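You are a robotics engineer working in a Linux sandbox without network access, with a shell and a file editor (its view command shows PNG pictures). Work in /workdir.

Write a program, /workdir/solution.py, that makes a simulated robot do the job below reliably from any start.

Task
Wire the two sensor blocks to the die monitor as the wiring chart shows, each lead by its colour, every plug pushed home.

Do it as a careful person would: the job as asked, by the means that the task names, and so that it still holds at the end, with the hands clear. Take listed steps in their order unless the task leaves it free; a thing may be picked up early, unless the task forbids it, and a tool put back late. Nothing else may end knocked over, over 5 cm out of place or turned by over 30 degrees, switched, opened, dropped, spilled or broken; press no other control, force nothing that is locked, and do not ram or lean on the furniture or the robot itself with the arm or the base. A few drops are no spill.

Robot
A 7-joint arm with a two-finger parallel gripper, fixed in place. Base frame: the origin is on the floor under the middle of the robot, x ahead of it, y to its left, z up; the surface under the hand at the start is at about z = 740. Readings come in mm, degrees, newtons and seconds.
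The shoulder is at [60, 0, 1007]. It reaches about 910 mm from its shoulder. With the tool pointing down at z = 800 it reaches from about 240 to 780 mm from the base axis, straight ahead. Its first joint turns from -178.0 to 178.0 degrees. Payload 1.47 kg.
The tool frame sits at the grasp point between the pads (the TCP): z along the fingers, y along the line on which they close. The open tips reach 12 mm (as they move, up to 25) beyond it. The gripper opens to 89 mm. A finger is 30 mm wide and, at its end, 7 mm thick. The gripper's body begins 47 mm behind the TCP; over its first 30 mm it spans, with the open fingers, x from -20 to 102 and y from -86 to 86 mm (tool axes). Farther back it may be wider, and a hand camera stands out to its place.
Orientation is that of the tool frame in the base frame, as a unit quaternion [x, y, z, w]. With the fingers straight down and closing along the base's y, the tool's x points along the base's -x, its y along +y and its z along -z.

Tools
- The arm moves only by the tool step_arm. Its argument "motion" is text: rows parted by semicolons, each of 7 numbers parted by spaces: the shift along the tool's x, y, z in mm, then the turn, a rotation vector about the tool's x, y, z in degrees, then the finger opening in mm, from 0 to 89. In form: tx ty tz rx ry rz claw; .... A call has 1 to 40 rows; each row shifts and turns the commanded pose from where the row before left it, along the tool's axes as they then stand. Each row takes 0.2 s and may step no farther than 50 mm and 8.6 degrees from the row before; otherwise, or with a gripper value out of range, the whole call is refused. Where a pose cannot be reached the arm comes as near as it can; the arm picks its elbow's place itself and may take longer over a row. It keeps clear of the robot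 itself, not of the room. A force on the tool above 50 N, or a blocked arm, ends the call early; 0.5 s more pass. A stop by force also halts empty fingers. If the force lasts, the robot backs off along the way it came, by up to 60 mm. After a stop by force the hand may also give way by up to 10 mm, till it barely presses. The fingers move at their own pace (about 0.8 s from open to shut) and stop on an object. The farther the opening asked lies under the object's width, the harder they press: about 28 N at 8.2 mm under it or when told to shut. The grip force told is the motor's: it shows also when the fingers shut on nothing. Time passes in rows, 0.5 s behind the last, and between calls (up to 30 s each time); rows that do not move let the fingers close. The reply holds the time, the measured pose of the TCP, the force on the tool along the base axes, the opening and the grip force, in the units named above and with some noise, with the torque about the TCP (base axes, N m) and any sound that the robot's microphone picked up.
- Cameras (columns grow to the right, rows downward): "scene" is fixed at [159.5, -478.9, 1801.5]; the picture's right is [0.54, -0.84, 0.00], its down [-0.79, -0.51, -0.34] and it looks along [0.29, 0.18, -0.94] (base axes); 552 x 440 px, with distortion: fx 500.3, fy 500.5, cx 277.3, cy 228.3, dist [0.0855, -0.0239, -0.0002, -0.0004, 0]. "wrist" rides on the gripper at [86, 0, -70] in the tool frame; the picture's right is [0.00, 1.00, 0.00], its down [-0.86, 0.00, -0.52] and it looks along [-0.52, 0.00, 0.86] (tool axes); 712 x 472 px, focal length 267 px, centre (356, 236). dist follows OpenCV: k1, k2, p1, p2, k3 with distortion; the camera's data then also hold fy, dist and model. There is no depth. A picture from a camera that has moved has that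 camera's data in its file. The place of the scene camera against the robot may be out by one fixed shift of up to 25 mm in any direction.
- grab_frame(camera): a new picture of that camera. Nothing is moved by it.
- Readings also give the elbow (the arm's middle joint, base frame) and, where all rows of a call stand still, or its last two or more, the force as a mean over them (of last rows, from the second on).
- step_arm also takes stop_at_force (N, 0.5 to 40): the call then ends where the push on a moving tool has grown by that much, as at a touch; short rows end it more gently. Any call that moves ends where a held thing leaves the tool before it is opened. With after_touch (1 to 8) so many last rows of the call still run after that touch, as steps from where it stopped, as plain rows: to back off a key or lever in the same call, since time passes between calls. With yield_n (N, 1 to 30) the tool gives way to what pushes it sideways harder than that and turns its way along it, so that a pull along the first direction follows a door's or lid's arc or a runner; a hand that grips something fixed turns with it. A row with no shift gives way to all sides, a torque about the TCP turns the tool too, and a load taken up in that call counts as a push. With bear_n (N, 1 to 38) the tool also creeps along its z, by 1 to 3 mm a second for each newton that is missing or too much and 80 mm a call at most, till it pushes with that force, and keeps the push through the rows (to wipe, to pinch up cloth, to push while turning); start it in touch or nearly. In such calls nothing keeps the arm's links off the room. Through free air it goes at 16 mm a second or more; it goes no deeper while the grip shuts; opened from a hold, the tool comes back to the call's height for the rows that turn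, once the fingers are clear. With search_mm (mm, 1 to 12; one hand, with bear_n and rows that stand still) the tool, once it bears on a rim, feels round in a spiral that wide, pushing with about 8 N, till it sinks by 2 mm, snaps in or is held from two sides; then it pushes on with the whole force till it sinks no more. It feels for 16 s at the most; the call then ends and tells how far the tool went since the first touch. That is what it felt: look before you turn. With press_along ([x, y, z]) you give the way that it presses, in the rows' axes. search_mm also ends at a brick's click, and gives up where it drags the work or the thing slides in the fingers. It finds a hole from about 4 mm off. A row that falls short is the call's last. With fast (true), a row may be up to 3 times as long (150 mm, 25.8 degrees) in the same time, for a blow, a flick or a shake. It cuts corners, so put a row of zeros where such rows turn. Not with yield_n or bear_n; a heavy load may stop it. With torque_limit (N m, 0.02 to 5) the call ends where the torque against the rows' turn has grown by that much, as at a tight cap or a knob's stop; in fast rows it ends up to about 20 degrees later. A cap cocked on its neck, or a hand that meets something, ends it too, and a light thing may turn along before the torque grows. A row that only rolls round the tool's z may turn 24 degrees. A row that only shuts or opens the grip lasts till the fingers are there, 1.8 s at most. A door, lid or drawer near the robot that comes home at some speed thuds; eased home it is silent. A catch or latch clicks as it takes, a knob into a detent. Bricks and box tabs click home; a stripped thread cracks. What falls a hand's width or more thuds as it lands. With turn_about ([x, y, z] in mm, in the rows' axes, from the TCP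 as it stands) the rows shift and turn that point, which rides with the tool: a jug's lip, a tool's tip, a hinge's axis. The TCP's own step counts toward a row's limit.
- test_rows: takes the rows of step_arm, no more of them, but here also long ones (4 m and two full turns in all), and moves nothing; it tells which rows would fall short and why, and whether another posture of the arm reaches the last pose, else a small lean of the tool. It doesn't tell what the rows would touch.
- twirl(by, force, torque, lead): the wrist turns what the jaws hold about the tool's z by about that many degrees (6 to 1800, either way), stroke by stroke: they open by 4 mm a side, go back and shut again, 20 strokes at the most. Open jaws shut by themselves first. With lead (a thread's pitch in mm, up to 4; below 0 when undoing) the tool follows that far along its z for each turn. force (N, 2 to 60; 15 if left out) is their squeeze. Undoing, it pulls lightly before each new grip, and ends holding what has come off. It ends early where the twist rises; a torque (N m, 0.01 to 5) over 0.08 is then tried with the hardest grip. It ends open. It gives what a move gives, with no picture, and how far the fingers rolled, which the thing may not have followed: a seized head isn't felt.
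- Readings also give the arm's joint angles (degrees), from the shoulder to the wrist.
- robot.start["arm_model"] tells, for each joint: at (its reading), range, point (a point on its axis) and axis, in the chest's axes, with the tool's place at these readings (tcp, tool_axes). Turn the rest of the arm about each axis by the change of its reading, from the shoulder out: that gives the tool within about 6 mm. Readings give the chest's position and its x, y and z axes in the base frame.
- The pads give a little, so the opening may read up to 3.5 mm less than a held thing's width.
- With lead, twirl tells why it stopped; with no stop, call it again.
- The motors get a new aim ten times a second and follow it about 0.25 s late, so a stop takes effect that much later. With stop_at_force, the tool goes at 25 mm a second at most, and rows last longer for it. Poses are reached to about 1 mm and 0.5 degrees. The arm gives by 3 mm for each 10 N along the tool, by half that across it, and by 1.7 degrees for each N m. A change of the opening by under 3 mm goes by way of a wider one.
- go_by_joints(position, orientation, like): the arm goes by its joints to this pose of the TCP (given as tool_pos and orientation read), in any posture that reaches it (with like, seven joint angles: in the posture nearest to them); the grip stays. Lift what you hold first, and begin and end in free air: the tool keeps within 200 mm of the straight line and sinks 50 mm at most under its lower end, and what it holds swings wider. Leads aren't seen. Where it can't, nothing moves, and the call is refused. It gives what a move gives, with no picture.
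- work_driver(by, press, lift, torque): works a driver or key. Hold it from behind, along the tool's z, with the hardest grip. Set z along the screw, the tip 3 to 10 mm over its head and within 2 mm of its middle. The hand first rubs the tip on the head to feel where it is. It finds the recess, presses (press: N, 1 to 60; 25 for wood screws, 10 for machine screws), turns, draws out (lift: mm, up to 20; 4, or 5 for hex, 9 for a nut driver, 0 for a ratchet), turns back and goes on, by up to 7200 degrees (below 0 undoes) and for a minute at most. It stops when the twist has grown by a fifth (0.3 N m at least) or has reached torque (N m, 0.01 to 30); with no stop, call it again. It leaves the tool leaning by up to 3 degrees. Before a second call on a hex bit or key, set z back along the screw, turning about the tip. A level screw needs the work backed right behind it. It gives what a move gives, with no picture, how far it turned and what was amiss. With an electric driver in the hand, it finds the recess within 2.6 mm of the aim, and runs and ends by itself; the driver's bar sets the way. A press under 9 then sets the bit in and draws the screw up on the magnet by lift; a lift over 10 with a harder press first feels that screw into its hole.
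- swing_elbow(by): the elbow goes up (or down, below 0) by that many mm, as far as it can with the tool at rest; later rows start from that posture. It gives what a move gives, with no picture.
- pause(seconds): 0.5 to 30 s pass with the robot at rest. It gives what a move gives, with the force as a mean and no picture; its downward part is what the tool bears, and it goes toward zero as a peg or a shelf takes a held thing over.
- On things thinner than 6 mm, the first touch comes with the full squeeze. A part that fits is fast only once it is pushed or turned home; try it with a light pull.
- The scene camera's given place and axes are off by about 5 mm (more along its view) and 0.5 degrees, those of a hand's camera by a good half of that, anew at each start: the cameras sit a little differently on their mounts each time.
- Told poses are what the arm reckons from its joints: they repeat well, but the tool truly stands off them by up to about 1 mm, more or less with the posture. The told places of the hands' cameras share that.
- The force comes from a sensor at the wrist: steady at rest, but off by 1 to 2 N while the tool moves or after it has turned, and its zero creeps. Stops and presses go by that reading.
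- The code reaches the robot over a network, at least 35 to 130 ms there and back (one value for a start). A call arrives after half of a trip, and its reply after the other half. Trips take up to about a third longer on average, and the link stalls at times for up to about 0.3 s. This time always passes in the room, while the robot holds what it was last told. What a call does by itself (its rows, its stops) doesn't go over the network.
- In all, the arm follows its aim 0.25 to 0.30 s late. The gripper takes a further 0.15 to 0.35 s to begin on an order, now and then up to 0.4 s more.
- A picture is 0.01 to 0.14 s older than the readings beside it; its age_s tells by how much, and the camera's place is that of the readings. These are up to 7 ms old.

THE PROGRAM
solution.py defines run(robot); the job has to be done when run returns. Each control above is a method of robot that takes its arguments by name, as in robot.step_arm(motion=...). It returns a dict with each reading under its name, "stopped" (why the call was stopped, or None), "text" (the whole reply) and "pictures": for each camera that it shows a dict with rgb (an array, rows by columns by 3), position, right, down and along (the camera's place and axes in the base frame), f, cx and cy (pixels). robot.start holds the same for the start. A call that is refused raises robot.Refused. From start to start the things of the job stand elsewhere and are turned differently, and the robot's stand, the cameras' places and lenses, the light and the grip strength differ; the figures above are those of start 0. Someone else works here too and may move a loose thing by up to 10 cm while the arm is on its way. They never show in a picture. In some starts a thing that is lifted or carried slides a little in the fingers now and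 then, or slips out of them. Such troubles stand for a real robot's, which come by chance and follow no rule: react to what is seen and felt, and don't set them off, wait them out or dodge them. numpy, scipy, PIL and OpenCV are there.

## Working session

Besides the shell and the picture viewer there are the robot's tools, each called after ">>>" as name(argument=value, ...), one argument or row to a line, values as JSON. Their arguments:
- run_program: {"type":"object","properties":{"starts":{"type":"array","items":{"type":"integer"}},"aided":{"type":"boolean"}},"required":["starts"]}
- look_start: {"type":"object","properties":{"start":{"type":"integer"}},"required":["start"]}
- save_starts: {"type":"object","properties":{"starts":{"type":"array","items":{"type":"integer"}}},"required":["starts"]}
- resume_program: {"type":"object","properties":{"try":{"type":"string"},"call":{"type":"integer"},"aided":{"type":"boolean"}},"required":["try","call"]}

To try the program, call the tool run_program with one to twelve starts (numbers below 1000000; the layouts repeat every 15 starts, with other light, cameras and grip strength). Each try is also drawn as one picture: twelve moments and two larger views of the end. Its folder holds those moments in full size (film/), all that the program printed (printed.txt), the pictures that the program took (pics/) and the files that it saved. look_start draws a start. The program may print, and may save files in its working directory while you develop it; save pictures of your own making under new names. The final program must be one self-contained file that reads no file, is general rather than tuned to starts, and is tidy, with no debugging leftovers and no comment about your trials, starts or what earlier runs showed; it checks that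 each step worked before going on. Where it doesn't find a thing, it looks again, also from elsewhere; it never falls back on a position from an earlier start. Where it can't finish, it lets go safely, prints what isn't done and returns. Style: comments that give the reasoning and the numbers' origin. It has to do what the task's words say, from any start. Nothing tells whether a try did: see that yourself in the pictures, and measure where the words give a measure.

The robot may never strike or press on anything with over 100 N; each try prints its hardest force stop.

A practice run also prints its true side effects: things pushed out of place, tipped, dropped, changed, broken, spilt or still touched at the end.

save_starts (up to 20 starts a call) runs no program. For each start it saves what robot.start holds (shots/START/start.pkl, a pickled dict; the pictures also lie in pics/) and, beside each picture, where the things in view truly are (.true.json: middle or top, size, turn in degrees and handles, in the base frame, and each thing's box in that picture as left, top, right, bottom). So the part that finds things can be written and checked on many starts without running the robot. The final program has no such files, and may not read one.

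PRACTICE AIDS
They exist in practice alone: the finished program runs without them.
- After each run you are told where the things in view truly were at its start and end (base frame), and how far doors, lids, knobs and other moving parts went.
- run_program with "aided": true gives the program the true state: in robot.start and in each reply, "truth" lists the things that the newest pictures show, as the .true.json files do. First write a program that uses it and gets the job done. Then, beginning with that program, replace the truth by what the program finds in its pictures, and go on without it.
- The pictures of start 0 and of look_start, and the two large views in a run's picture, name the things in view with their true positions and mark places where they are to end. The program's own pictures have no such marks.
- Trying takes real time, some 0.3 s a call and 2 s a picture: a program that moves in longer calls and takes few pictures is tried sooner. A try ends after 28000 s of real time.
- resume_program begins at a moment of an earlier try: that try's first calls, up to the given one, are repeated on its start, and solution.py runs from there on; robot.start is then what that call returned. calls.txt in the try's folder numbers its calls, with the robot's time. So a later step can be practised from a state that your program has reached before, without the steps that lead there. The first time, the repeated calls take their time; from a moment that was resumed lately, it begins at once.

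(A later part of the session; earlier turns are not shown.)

View /workdir/v/s.png

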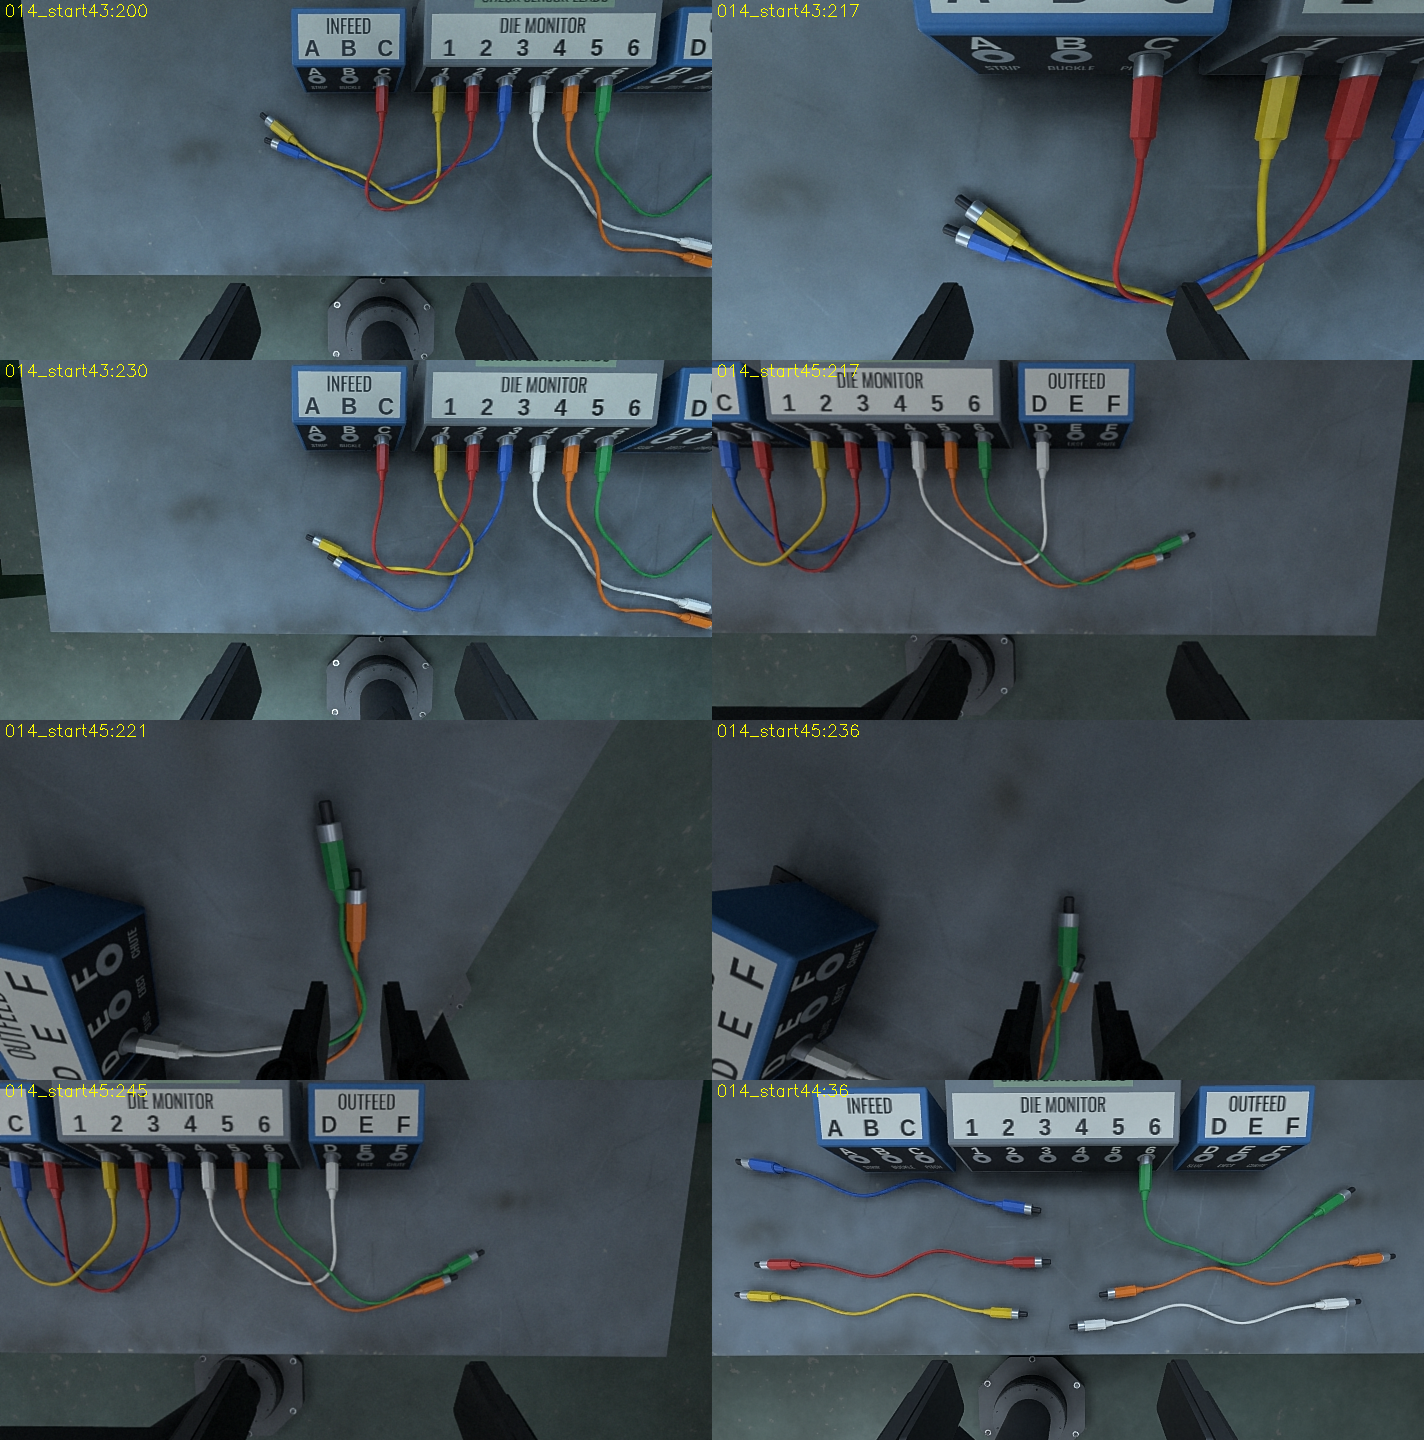

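```bash
cd /workdir && cat mk.sh && wc -l src/*.py && cat src/10_head.py src/20_arm.py
```

```text
#!/bin/bash
cd /workdir; cat src/*.py > core.py; cat src/*.py dev_log.py $@ > solution.py; python -m py_compile solution.py
  128 src/10_head.py
  115 src/20_arm.py
  105 src/30_row.py
   57 src/40_chart.py
  142 src/50_plugs.py
   83 src/55_held.py
  144 src/60_grasp.py
  444 src/70_job.py
 1218 total
"""Wire the two sensor blocks to the die monitor as the wiring chart shows.

The hand camera finds the row of boxes, calibrates itself on the socket rings and
reads the chart.  Then, plug by plug: look, grip from above, measure the plug in
the fingers, push it home, and check.  The plug's nose always points to the camera's
side of the hand: that way joint 7 works in the middle of its range.

Lengths are in mm, angles in degrees.  All planning is done in the work frame: its
origin is on the table under the middle of the monitor's front, x runs into the
sockets, y to the left, z up.  The sizes of boxes, plugs and fingers were measured
in close pictures of the calibrated hand camera.
"""
import itertools
from collections import namedtuple

import cv2
import numpy as np
from scipy import ndimage, optimize
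from scipy.spatial.transform import Rotation

# ---------------------------------------------------------------- the things
TABLE_Z = 740.0          # as the task gives it; refined from the sockets' height
SOCKET_Y = dict(zip("ABC123456DEF", (250, 210, 170, 100, 60, 20,
                                     -20, -60, -100, -170, -210, -250)))
SOCKET_Z = 40.0
HOLE_R, RING_R = 4.5, 10.5
BOX_TOP = 72.0
BOXES = ((148, 272, 58), (-126, 126, 88), (-272, -148, 58))   # y from, y to, depth

# Places along a plug, forward from the middle of its coloured body.
TIP, COLLAR, BODY, BOOT_END = 37.0, 25.0, 15.0, -25.0
PLUG_R, NOSE_R, CABLE_R = 7.5, 4.0, 2.4
# What the gripper's opening may read on a plug's eight-sided body, and on a cable.
PLUG_WIDTHS, CABLE_WIDTHS = (12.0, 16.0), (1.0, 7.0)

# Hue bands of the leads once the table's own colour is divided out.
HUES = {"red": (-25, 12), "orange": (12, 33), "yellow": (33, 75),
        "green": (85, 180), "blue": (195, 255)}
COLOURS = (*HUES, "white")

# ---------------------------------------------------------------- the robot
FINGER_TIP = 25.0        # nearly shut fingers end this far beyond the TCP
FINGER_HALF = 15.0       # half a finger's width
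# A finger from its tip up: (height above the tip, thickness outward from the pad).
FINGER_SHAPE = ((0, 7), (16, 7), (17, 13), (37, 13), (43, 19), (50, 22), (57, 33), (72, 34))
CAMERA_AT = np.array([86.0, 0.0, -70.0])
WIDE_OPEN = 89.0
# A loose lead drags with under 1 N and the force reading drifts by 2 N in motion,
# while 9 N pull a plug out of its socket.  So this much (N) means a snag.
SNAG = 5.0


class Trouble(Exception):
    """A step did not work out; the message says what was seen or felt."""


def wrap(angle):
    return (angle + 180.0) % 360.0 - 180.0


def unit(vector):
    return vector / (np.linalg.norm(vector) + 1e-9)


def direction(heading):
    return np.array([np.cos(np.radians(heading)), np.sin(np.radians(heading)), 0.0])


def attitude(heading, tilt=0.0, roll=0.0):
    """Tool axes.  With no tilt or roll the fingers point down and the camera's side
    faces `heading`; tilt swings the fingers forward, roll swings them to the left."""
    turn = Rotation.from_euler("ZXY", [heading, roll, -tilt], degrees=True)
    return turn.as_matrix() * [1.0, -1.0, -1.0]


class Frame:
    """A level frame, given by its origin and heading in the base frame."""

    def __init__(self, origin=(0.0, 0.0, TABLE_Z), heading=0.0):
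        self.origin, self.heading = np.array(origin, float), float(heading)
        self.axes = Rotation.from_euler("z", heading, degrees=True).as_matrix()

    def from_base(self, point):
        return (np.asarray(point, float) - self.origin) @ self.axes

    def to_base(self, point):
        return self.axes @ np.asarray(point, float) + self.origin


class View:
    """A picture with its camera's place in a frame.  `mount` corrects the told place:
    a shift and a rotation vector, both in the camera's axes."""

    def __init__(self, picture, frame, mount=np.zeros(6)):
        self.picture, self.rgb = picture, picture["rgb"]
        told = np.array([picture["right"], picture["down"], picture["along"]], float).T
        self.origin = frame.from_base(picture["position"] + told @ mount[:3])
        self.axes = frame.axes.T @ told @ Rotation.from_rotvec(mount[3:], degrees=True).as_matrix()

    def project(self, points):
        """Pixels of points; what lies behind or far beside the view lands outside it."""
        c = (np.asarray(points, float) - self.origin) @ self.axes
        n = np.clip(c[..., :2] / np.maximum(c[..., 2:], 1e-3), -20, 20)
        pic = self.picture
        if "dist" in pic:    # only the radial terms matter at the scene camera's accuracy
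            r2 = np.minimum((n ** 2).sum(-1, keepdims=True), 1.0)
            n = n * (1 + pic["dist"][0] * r2 + pic["dist"][1] * r2 ** 2)
        return n * pic["f"] + [pic["cx"], pic["cy"]]

    def shows(self, points, border=2):
        px = self.project(points)
        return ((px > border) & (px < np.array(self.rgb.shape[1::-1]) - 1 - border)).all(-1)

    def sample(self, points, image=None):
        """The picture (or an image laid over it) at a two-dimensional array of points."""
        px = self.project(points).astype(np.float32)
        image = self.rgb if image is None else image
        return cv2.remap(image.astype(np.float32), px[..., 0], px[..., 1], cv2.INTER_LINEAR)


def level_grid(xs, ys, z):
    return np.stack(np.broadcast_arrays(xs[:, None], ys[None, :], float(z)), -1)


def socket_point(name):
    return np.array([0.0, SOCKET_Y[name], SOCKET_Z])


# ================================================================ moving
class Arm:
    """Moves through poses (x, y, z, heading, tilt, roll) of the work frame.  Headings
    are not wrapped, so the caller decides which way round the wrist turns."""

    def __init__(self, robot):
        self.robot, self.reply = robot, robot.start
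        self.frame, self.mount = Frame(), np.zeros(6)
        self.claw, self.heading = WIDE_OPEN, 0.0
        self.popped = False         # whether a plug was heard to come out of its socket
        model = robot.start["arm_model"]
        shoulder, elbow, wrist, flange = (np.array(model["point"][i]) for i in (1, 3, 4, 6))
        self.shoulder = shoulder + robot.start["chest position"]
        self.span = np.linalg.norm(elbow - shoulder) + np.linalg.norm(wrist - elbow)
        tool_z = np.array(model["axis"][6])
        self.hand_length = (model["tcp"] - wrist) @ tool_z
        self.wrist_offset = np.linalg.norm(np.cross(flange - wrist, tool_z))

    @property
    def position(self):
        return self.frame.from_base(self.reply["tool_pos"])

    @property
    def axes(self):
        return self.frame.axes.T @ Rotation.from_quat(self.reply["orientation"]).as_matrix()

    @property
    def pose(self):
        turn = Rotation.from_matrix(self.axes * [1.0, -1.0, -1.0])
        heading, roll, pitch = turn.as_euler("ZXY", degrees=True)
        return np.array([*self.position, self.heading + wrap(heading - self.heading), -pitch, roll])

    def reaches(self, pose, spare=15.0):
        """Whether the wrist's centre stays `spare` short of the stretched arm."""
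        tool_z = attitude(*pose[3:])[:, 2]
        ray = pose[:3] - self.hand_length * tool_z - self.frame.from_base(self.shoulder)
        across = np.linalg.norm(np.cross(ray, tool_z)) - self.wrist_offset
        return np.hypot(ray @ tool_z, across) < self.span - spare

    def bearing(self, point):
        """The heading at which joint 7 stands mid-range with the hand at this point."""
        ray = np.asarray(point)[:3] - self.frame.from_base(self.shoulder)
        return np.degrees(np.arctan2(ray[1], ray[0]))

    def swing_to(self, pose):
        """Go by the joints, into the elbow-up posture with joint 7 mid-range."""
        pose = np.asarray(pose, float)
        turn = Rotation.from_matrix(self.frame.axes @ attitude(*pose[3:]))
        bearing = self.bearing(pose)
        like = [wrap(self.frame.heading + bearing), 0, 0, 115, 0, 65 - pose[4], bearing - pose[3]]
        try:
            self.reply = self.robot.go_by_joints(position=self.frame.to_base(pose[:3]).tolist(),
                                                 orientation=turn.as_quat().tolist(),
                                                 like=[float(a) for a in like])
            self.heading = pose[3]
        except self.robot.Refused:
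            self.move(pose)
        self.confirm(pose, 15)

    def go(self, *poses, **options):
        """A move through free air, which has to arrive."""
        stopped = self.move(*poses, **options)
        if stopped:
            raise Trouble(stopped)
        self.confirm(poses[-1], 5)

    def confirm(self, pose, tolerance):
        miss = np.linalg.norm(self.position - pose[:3])
        if miss > tolerance or np.abs(wrap(self.pose[3:] - pose[3:])).max() > tolerance:
            raise Trouble(f"the hand did not get to its pose ({miss:.0f} mm off)")

    def move(self, *poses, step=45.0, turn=8.0, rest=0, **options):
        """Straight legs through the poses, `step` mm and `turn` degrees a row at most.
        Returns why the arm stopped early, or None."""
        path = [self.pose]
        for goal in poses:
            start, leg = path[-1], np.asarray(goal, float) - path[-1]
            count = int(np.ceil(max(np.linalg.norm(leg[:3]) / step, np.abs(leg[3:]).sum() / turn, 1)))
            path += [start + leg * (k + 1) / count for k in range(count)]
        path += [path[-1]] * rest
        for first in range(0, len(path) - 1, 40):        # a call takes 40 rows
            part, rows = path[first:first + 41], []
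            for a, b in zip(part, part[1:]):
                axes = attitude(*a[3:])
                spin = Rotation.from_matrix(axes.T @ attitude(*b[3:])).as_rotvec(degrees=True)
                rows.append([*(axes.T @ (b[:3] - a[:3])), *spin])
            self.heading = (part[0][3] + part[-1][3]) / 2
            self.send(rows, **options)
            self.heading = self.pose[3]
            if self.reply["stopped"]:
                return self.reply["stopped"]
        return None

    def shift(self, offset, **options):
        return self.move(self.pose + [*offset, 0, 0, 0], **options)

    def send(self, rows, **options):
        motion = "; ".join(" ".join(f"{v:.3f}" for v in (*row, self.claw)) for row in rows)
        self.reply = self.robot.step_arm(motion=motion, **options)
        self.popped |= self.heard("pop")

    def heard(self, sound):
        return sound in (self.reply.get("heard") or "")

    def grip(self, opening):
        """Set the fingers and wait for them; returns the opening that they reach."""
        self.claw = opening
        self.send([[0] * 6] * 2)
        return self.reply["opening"]

    def look(self, camera="wrist"):
        picture = self.robot.grab_frame(camera=camera)["pictures"][camera]
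        return View(picture, self.frame, self.mount if camera == "wrist" else np.zeros(6))
```

```bash
cd /workdir && cat src/70_job.py
```

```text
# ================================================================ the job
# One way to go on: `grasp` is None where the plug first has to be drawn out by its cable.
Option = namedtuple("Option", "rank name plug grasp scan plugs")


class Job:
    def __init__(self, robot):
        self.robot, self.arm = robot, Arm(robot)
        self.wiring, self.grey = None, None
        self.seated = set()
        self.setbacks = dict.fromkeys(SOCKET_Y, 0)
        self.failed = []            # where the fingers did not get hold of a plug

    # ------------------------------------------------------------ looking
    def find_boxes(self):
        """A first fix on the row of boxes.  The scene camera only tells which way to look."""
        arm = self.arm
        _, x, y, _ = spot_row(View(self.robot.start["pictures"]["scene"], Frame()))
        guess = np.degrees(np.arctan2(y - arm.shoulder[1], x - arm.shoulder[0]))
        for azimuth in (guess, 0, 50, -50, 100, -100):
            arm.frame = Frame((*arm.shoulder[:2], TABLE_Z), azimuth)
            arm.swing_to([400, 0, 270, 0, 45, 0])
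            picture = arm.look().picture
            _, x, y, heading = spot_row(View(picture, Frame()))
            frame, _, (rings,) = fit_row([picture], Frame((x, y, TABLE_Z), heading), arm.mount, 10, 0.01)
            if rings >= 6:
                arm.frame = frame
                return picture
        raise Trouble("the monitor and the sensor blocks were not found")

    def survey(self):
        """Read the chart, and calibrate on views of the sockets from several headings."""
        arm = self.arm
        pictures = [self.find_boxes()]
        for pose in ([-60, 0, 230, 0, 75, 0], [-30, 100, 240, 10, 70, 0], [-30, -100, 240, -10, 70, 0],
                     [-20, 0, 200, 0, 80, 0], [-120, 0, 230, 0, 75, 0]):
            arm.swing_to(pose)
            pictures.append(arm.look().picture)
            wiring = read_chart(pictures[-1]["rgb"])
            if wiring:
                break
        else:
            raise Trouble("the wiring chart could not be read")
        for side in (1, -1):
            arm.swing_to([-130, 150 * side, 180, -60 * side, 0, 0])
            for pose in ([-110, 150 * side, 125, -65 * side, 0, 0], [-75, 120 * side, 120, -120 * side, 0, 0]):
                arm.go(pose, rest=1)
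                pictures.append(arm.look().picture)
            arm.shift([-30, 0, 60])
        for slack, freedom in ((10, 0.3), (4, 1.0)):
            arm.frame, arm.mount, rings = fit_row(pictures, arm.frame, arm.mount, slack, freedom)
        note("frame", arm.frame.origin, arm.frame.heading, arm.mount, rings)
        if min(sum(rings[:-4]), sum(rings[-4:-2]), sum(rings[-2:])) < 4:
            raise Trouble("too few sockets were seen to calibrate the camera")
        self.wiring = wiring

    def scan(self):
        view = self.arm.look()
        if self.grey is None:
            self.grey = table_grey(view)
        return Scan(view, self.grey, [box_corners(box, 1.0) for box in BOXES]
                    + [seated_corners(name) for name in self.seated])

    def inspect(self, names):
        """{socket: gap} for those of one box's sockets that hold their plug, from close above."""
        arm, gaps = self.arm, {}
        middle = np.mean([SOCKET_Y[name] for name in names])
        for x, y in ((-112, middle), (-130, middle + 40), (-130, middle - 40)):
            try:
                arm.swing_to([x, y, 170, 0, 12, 0])
                arm.go([x, y, 110, 0, 12, 0], rest=1)
            except Trouble:
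                continue
            scan = Scan(arm.look(), self.grey)
            arm.shift([0, 0, 60])
            seen = {name: scan.gap(name, self.wiring[name]) for name in names}
            seen = {name: gap for name, gap in seen.items() if gap is not None}
            note("gaps", list(seen.items()))
            # All gaps of one picture share the error of the camera's place, some 0.6 mm at most.
            shared = np.clip(min(seen.values(), default=0), -0.6, 0.6)
            gaps = {**{name: gap - shared for name, gap in seen.items()}, **gaps}
            if self.seated & set(names) <= set(gaps):
                break
        return gaps

    def inspect_all(self):
        return {**self.inspect("DEF"), **self.inspect("123456"), **self.inspect("ABC")}

    # ------------------------------------------------------------ choosing
    def mate(self, name):
        return next(other for other in SOCKET_Y if other != name and self.wiring[other] == self.wiring[name])

    def belongs(self, plug, name, plugs):
        """Whether this loose plug is the one for this socket.  Of a lead's two ends, the
        one that lies and points farther outward goes to the sensor block."""
        if plug.colour != self.wiring[name]:
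            return False
        side = np.sign(SOCKET_Y[self.mate(name) if name.isdigit() else name])
        ends = [plug] + [other for other in without(plugs, plug)
                         if other.colour == plug.colour and other.score > 0.7]
        outward = [side * (end.point + 100 * direction(end.heading))[1] for end in ends]
        is_outer = outward[0] > (outward[1] if len(ends) > 1 else 200)
        return self.mate(name) in self.seated or is_outer != name.isdigit()

    def plan(self, scan, plug, plugs):
        return plan_grasp(self.arm, scan, plug, without(plugs, plug), self.seated, self.failed)

    def path(self, name, plugs):
        """Where the cable from this socket will lie."""
        mate = self.mate(name)
        if mate in self.seated:
            return np.r_[cable_path(name, socket_point(mate)), [(-110, SOCKET_Y[mate], PLUG_R)]]
        ends = [plug.point for plug in plugs if self.belongs(plug, mate, plugs)]
        return cable_path(name, ends[0] if ends else (-150, 1.5 * SOCKET_Y[mate]))

    def options(self, scan, plugs, names):
        """What could be done next for these sockets.  A plugged-in cable arches over the
        table, so the plug to take first is one whose cable buries no other plug; of several
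        such, the one that the others would bury."""
        paths = {name: self.path(name, plugs) for name in names}
        for name, plug in itertools.product(names, plugs):
            if not self.belongs(plug, name, plugs):
                continue
            # Above a cost of 3 another lead is near the fingers, above 10 right under them.
            # After a setback, every second try is by the cable unless the plug lies clear.
            grasp, setbacks = self.plan(scan, plug, plugs), self.setbacks[name]
            if grasp and grasp.cost > (3 if setbacks % 2 else 10 + setbacks):
                grasp = None
            buries = sum(burial(other, paths[name]) for other in plugs
                         if other.colour != plug.colour and other.score > 0.6)
            buried = sum(burial(plug, paths[other]) for other in names if other != name)
            rank = (10 * buries - 2 * buried + (grasp.cost / 2 if grasp else 6) + 1.5 * setbacks
                    + 30 * max(0.75 - plug.score, 0) + plug.point[0] / -100)
            note("option", name, plug.point[:2], plug.heading, plug.score, buries, buried, rank, grasp and (grasp.cost, grasp.pose[4:]))
            yield Option(rank, name, plug, grasp, scan, plugs)

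    # ------------------------------------------------------------ handling
    def hover(self, grasp):
        """Bring the hand to 90 mm above a grasp, where the camera has the place in full view."""
        arm = self.arm
        above = backed_off(grasp.pose, 90)
        arm.swing_to(above + [*(-30 * direction(arm.bearing(above))[:2]), 55, 0, 0, 0])
        arm.claw = grasp.opening
        arm.go(above, rest=1)

    def take(self, grasp, widths):
        """Come down by feel and shut the fingers on something of a width in this range."""
        arm = self.arm
        arm.claw = grasp.opening
        arm.go(backed_off(grasp.pose, 75), backed_off(grasp.pose, 50))
        if not arm.move(backed_off(grasp.pose, 8), step=5, stop_at_force=5):
            arm.move(grasp.pose, step=2, stop_at_force=4)
        short = np.linalg.norm(arm.position - grasp.pose[:3])
        width = arm.grip(0) if short < 7 or widths == CABLE_WIDTHS else arm.claw    # a cable may lie high
        if short < 7 and 0 <= width - widths[1] < 5:        # a cable as well: let it lie, grip higher
            arm.grip(grasp.opening)
            arm.move(backed_off(arm.pose, 3), step=2)
            width = arm.grip(0)
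        note("width", width, "short", short, arm.reply["gripper_force"])
        if not widths[0] < width < widths[1]:
            self.failed.append(grasp.pose[:3])
            raise Trouble(f"no grip: the fingers stood {short:.0f} mm short and {width:.0f} mm apart")

    def let_go(self, height):
        """Open no wider than the gaps between the plugs allow, and rise by feel.  If a loop
        of cable has caught on a finger, sink back towards the boxes, where the loop is open."""
        arm = self.arm
        arm.grip(min(arm.reply["opening"] + 10, 24))
        for force in (5, 5, 8, 12, 20):
            up = backed_off(arm.pose, np.clip(125 - arm.position[2], 0, 70))
            top = [min(up[0], -60), up[1], max(up[2], height), *up[3:]]
            if not arm.move(up, top, step=5, stop_at_force=force):
                break
            note("snag", arm.position, arm.reply["stopped"])
            arm.shift([np.clip(-75 - arm.position[0], 0, 25), 0, -12], step=5, stop_at_force=force)
        arm.grip(WIDE_OPEN)

    def pick(self, plug, grasp):
        """Look at a plug from close by, grip it and raise it over the seated ones.
        Returns the plug as it lay, the other loose plugs and the hold."""
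        arm = self.arm
        self.hover(grasp)
        scan = self.scan()
        close = scan.refine(plug.colour, np.array([*plug.point[:2], plug.heading]))
        if close.score < 0.3:
            raise Trouble("the plug is no longer where it was seen")
        plug = close if close.score > 0.6 else plug
        plugs = scan.plugs()
        grasp = self.plan(scan, plug, plugs)
        note("close", close, grasp)
        if not grasp:
            raise Trouble("there is no room for the fingers")
        self.take(grasp, PLUG_WIDTHS)
        centre, axis = (plug.point - arm.position) @ arm.axes, direction(plug.heading) @ arm.axes
        hold = np.array([centre[0], 0, centre[2], np.degrees(np.arctan2(axis[2], axis[0]))])
        note("hold", hold)
        down = arm.pose
        if arm.move(backed_off(down, 62), step=5, stop_at_force=SNAG) and arm.grip(0) > PLUG_WIDTHS[0]:
            arm.move(down, step=5, stop_at_force=5)
            raise Trouble("the lead is caught")
        self.confirm_held()
        if arm.position[0] > -70:       # away from the boxes, before the hand turns
            arm.shift([-70 - arm.position[0], 0, 0], step=5, stop_at_force=SNAG)
        return plug, without(plugs, plug), hold

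    def set_down(self, place, hold):
        """Back away from the boxes and lay the plug, if it is still held, on the table at `place`."""
        arm = self.arm
        if arm.grip(0) < CABLE_WIDTHS[0]:
            return
        back = [min(arm.position[0], -75), *arm.pose[1:]]
        arm.move(back, [*back[:2], max(back[2], 90), *back[3:]], step=5, stop_at_force=20)
        heading = arm.heading + wrap(place.heading - arm.heading)
        tilt = np.clip(hold[3], 0, 30)
        goal = np.array([*(place.point - attitude(heading, tilt) @ hold[:3]), heading, tilt, 0])
        arm.move(goal + [0, 0, 62, 0, 0, 0], step=10, stop_at_force=SNAG)
        arm.shift([0, 0, goal[2] - arm.position[2]], step=4, stop_at_force=4)
        note("set down", place.point, arm.pose - goal, arm.reply["opening"])

    def push(self):
        """Push the plug in, and listen for the snap.  It snaps at about 14 N; the way asked
        for allows for the arm's give, some 0.5 mm a newton."""
        arm = self.arm
        start = arm.pose
        arm.shift([36, 0, 0], step=2, stop_at_force=20)
        note("pushed", arm.pose - start, arm.frame.axes.T @ arm.reply["force"], arm.reply.get("heard"), arm.reply["opening"])
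        return arm.heard("snap")

    def confirm_held(self):
        if self.arm.reply["opening"] < PLUG_WIDTHS[0]:
            raise Trouble("the plug slipped out of the fingers")

    def feel_for_hole(self, name, tip, tilt):
        """Let the nose feel its way into the hole; returns where the tip then proves to be."""
        arm = self.arm
        arm.go(lined_up(name, tip, tilt, -8), step=4)
        arm.move(lined_up(name, tip, tilt, 16), step=2, stop_at_force=5)
        arm.send([[0] * 6] * 3, bear_n=6, search_mm=7, press_along=arm.axes[0].tolist())
        error = arm.position - lined_up(name, tip, tilt, 7)[:3]      # 6 N take the nose 7 mm in
        found = arm.reply["stopped"] or np.linalg.norm(error[1:]) < 3.5     # a miss ends 6 mm out
        note("felt", error, found)
        arm.shift([-16, 0, 0], step=4)
        if not found:
            raise Trouble("the plug did not find the hole")
        return tip - attitude(0, tilt).T @ error

    def insert(self, name, tip, tilt):
        """Push the lined-up plug home.  The hole takes it from 2 mm off, but it jams if it
        is 5 degrees off level; so if it does not snap, feel for the hole and vary the tilt."""
        arm = self.arm
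        for number, lean in enumerate((0, 0, 5, -5, 10, -10)):
            if number == 1:
                tip = self.feel_for_hole(name, tip, tilt)
            if not fits_socket(name, tip, tilt + lean):
                continue
            if number:
                arm.go(lined_up(name, tip, tilt + lean, -6), step=4, turn=4)
            start = arm.pose
            if self.push():
                return
            arm.move(start, step=4)
            self.confirm_held()
        raise Trouble("the plug did not snap in")

    def bring(self, name, hold):
        """Carry the plug to its socket, see how it sits in the fingers by now, and plug it in."""
        arm = self.arm
        ready = lined_up(name, tip_of(hold), hold[3], -35)      # nearer, the box hides the nose
        arm.go(ready + [0, 0, 30, 0, 0, 0], ready, step=10, rest=1, stop_at_force=SNAG)
        self.confirm_held()
        seen = measure_hold(arm.look(), arm.position, arm.axes, self.wiring[name], hold)
        note("held", arm.reply["opening"], hold, seen, seen is not None and tip_of(seen) - tip_of(hold))
        if seen is None:
            raise Trouble("the plug is not seen straight in the fingers")
        tip, tilt = tip_of(seen), seen[3]
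        # The picture gives height and pitch only to 2 mm and 3 degrees.  Unless the plug has
        # shifted by more, they are better known from the way it lay on the table.
        if abs(tip[2] - tip_of(hold)[2]) < 2 and abs(tilt - hold[3]) < 3:
            tip[2], tilt = tip_of(hold)[2], hold[3]
        if not fits_socket(name, tip, tilt):
            raise Trouble("the plug has slid too far in the fingers")
        arm.go(lined_up(name, tip, tilt, -30), step=10)
        arm.move(lined_up(name, tip, tilt, -6), step=5, stop_at_force=10)
        self.insert(name, tip, tilt)

    def connect(self, option, aside=False):
        """Take one plug from the table and put it into its socket.  If that fails, or if it
        is only to be put `aside`, lay it down where no other cable will come."""
        plug, others, hold = self.pick(option.plug, option.grasp)
        name = option.name
        # Held by its rear end, or within 1.5 mm of the fingers' ends, a plug gives way when pushed.
        firm = hold[0] < BODY - 2 and hold[2] < FINGER_TIP - 1.5
        try:
            if firm and not aside and fits_socket(name, tip_of(hold), hold[3]):
                self.bring(name, hold)
                self.seated.add(name)
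        finally:
            if name not in self.seated:
                paths = [self.path(other, option.plugs) for other in SOCKET_Y if other != name
                         and (other in self.seated or other.isdigit() == name.isdigit())]
                self.set_down(plan_set_down(self.arm, option.scan, plug, others, paths), hold)

    def push_home(self, name, gap):
        """Grip a plug that stands out of its socket, and push it the rest of the way."""
        hold = np.array([0, 0, FINGER_TIP - 5.5, 0])
        grasp = Grasp(0, lined_up(name, tip_of(hold), 0, TIP - COLLAR - gap), 24)
        self.hover(grasp)
        self.take(grasp, PLUG_WIDTHS)
        try:
            if gap < 4:         # it is past the snap already
                self.push()
            else:
                self.insert(name, tip_of(hold), 0)
            self.seated.add(name)
        except Trouble:
            self.set_down(Plug(self.wiring[name], np.array([-130, SOCKET_Y[name], PLUG_R]), 0, 1), hold)
            raise

    def tug(self, name, views):
        """Draw a plug that is hidden, hemmed in or out of reach into the open by its cable."""
        arm, mate = self.arm, self.mate(name)
        sightings = [([plug for plug in plugs if self.belongs(plug, name, plugs)],
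                      scan.cable(self.wiring[name]), scan, plugs) for scan, plugs in views]
        sightings = [sighting for sighting in sightings if sighting[1]]
        if not sightings:
            raise Trouble("neither the plug nor its cable was seen")
        mine, stretches, scan, plugs = max(sightings, key=lambda s: (bool(s[0]), len(s[1])))
        if mine:
            end = mine[0].point
        else:       # the plug must be where the cable is farthest from its other end
            other = next((p.point for p in plugs if p.colour == self.wiring[name]), socket_point(mate))
            end = max((s.point for s in stretches), key=lambda point: np.linalg.norm(point - other))
        options = []
        for stretch in stretches:
            distance, bearing = np.linalg.norm(stretch.point - end), arm.bearing(stretch.point)
            stretch = stretch._replace(heading=bearing + wrap(2 * (stretch.heading - bearing)) / 2)
            grasp = distance > (45 if mine else 0) and self.plan(scan, stretch, plugs)
            if grasp:
                options.append((grasp.cost + distance / 40, stretch, grasp))
        if not options:
            raise Trouble("neither the plug nor its cable can be reached")
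        _, stretch, grasp = min(options, key=lambda option: option[0])
        middle = np.array([-160, (SOCKET_Y[name] + SOCKET_Y[mate]) / 2, CABLE_R])
        way = unit(unit(middle - stretch.point) + unit(stretch.point - end) * [1, 1, 0])
        goal = stretch.point + 80 * way
        goal[0] = np.clip(goal[0], -200, -100)
        note("tug", name, end, stretch.point, goal, grasp)
        self.hover(grasp)
        self.take(grasp, CABLE_WIDTHS)
        # It takes 9 N to pull the lead's other plug out of its socket.
        raised = backed_off(arm.pose, 12)
        arm.move(raised, raised + [*(goal - stretch.point), 0, 0, 0], step=5, stop_at_force=4)
        note("tugged", arm.position, arm.reply["stopped"], arm.reply["opening"])
        arm.shift(-10 * unit(goal - stretch.point), step=5, stop_at_force=4)     # slacken what was pulled

    # ------------------------------------------------------------ the whole
    def attempt(self, name, action, *arguments):
        """Do one action for a socket; whatever comes of it, end with the hand empty and clear."""
        try:
            action(*arguments)
        except (Trouble, self.robot.Refused) as trouble:
            print(f"Socket {name}: {trouble}.")
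            note("TROUBLE", name, trouble)
        self.setbacks[name] += name not in self.seated
        # A plugged-in lead can be lifted 190 mm high before it pulls.
        self.let_go(150 if name in self.seated else 230)

    def work(self, names):
        """Look for the plugs of these sockets, from several places if need be, and deal with one."""
        neediest = min(names, key=self.setbacks.get)
        side, views, options = np.sign(SOCKET_Y[neediest]), [], []
        for x, y, z, tilt in ((-205, 0 if neediest.isdigit() else 200, 280, 25),
                              (-230, 330, 260, 20), (-230, 120, 220, 20)):
            try:
                self.arm.swing_to([x, y * side, z, 0, tilt, 0])
            except Trouble:
                continue
            scan = self.scan()
            views.append((scan, scan.plugs()))
            options = sorted([*options, *self.options(*views[-1], names)], key=lambda option: option.rank)
            if options and options[0].plug.score > 0.7:
                break
        best = options[0] if options else None
        name = best.name if best else neediest
        if best and best.grasp:
            # Where two plugs lie in each other's way, one is put aside first.
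            path = self.path(name, best.plugs)
            in_the_way = [option for option in options if option.name != name and option.grasp
                          and burial(option.plug, path) > 0.7 and self.setbacks[option.name] < 2]
            best = (in_the_way or [best])[0]
            note("== aside" if in_the_way else "== plug", best.name, best.plug.colour)
            self.attempt(best.name, self.connect, best, bool(in_the_way))
        elif self.setbacks[name] and self.inspect(name):
            self.seated.add(name)       # it stayed in the socket; the last check will push it home
        else:
            self.attempt(name, self.tug, name, views)

    def wire_up(self):
        """The monitor's plugs go first: that draws the leads' far ends in towards the blocks.
        A socket that has had five setbacks waits for the others; after ten it is given up."""
        def turn(name):
            return self.setbacks[name] // 5, 0 if name.isdigit() else 1 if SOCKET_Y[name] > 0 else 2

        while True:
            if self.arm.popped:
                self.seated, self.arm.popped = set(self.inspect_all()), False
            left = [name for name in SOCKET_Y if name not in self.seated and self.setbacks[name] < 10]
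            if not left:
                return
            self.work([name for name in left if turn(name) == min(map(turn, left))])

    def run(self):
        for tries_left in (2, 1, 0):
            try:
                self.survey()
                break
            except Trouble:
                if not tries_left:
                    raise
        pressed = set()
        for tries_left in (4, 3, 2, 1, 0):
            self.wire_up()
            gaps = self.inspect_all()
            # Plugs that are home measure within 1 mm of it.  One that is a little beyond
            # gets one more push; if it then measures the same, that was the picture's error.
            self.seated = {name for name, gap in gaps.items() if gap < (2.0 if name in pressed else 1.0)}
            if len(self.seated) == len(SOCKET_Y) or not tries_left:
                return
            for name in sorted(set(gaps) - self.seated):
                pressed.add(name)
                self.attempt(name, self.push_home, name, gaps[name])


def run(robot):
    job = Job(robot)
    try:
        job.run()
    except (Trouble, robot.Refused) as trouble:
        print(f"Stopped: {trouble}.")
    missing = [name for name in SOCKET_Y if name not in job.seated]
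    print("Not done: no plug is home in socket " + ", ".join(missing) if missing
          else "All twelve plugs are home, as the chart shows.")
```

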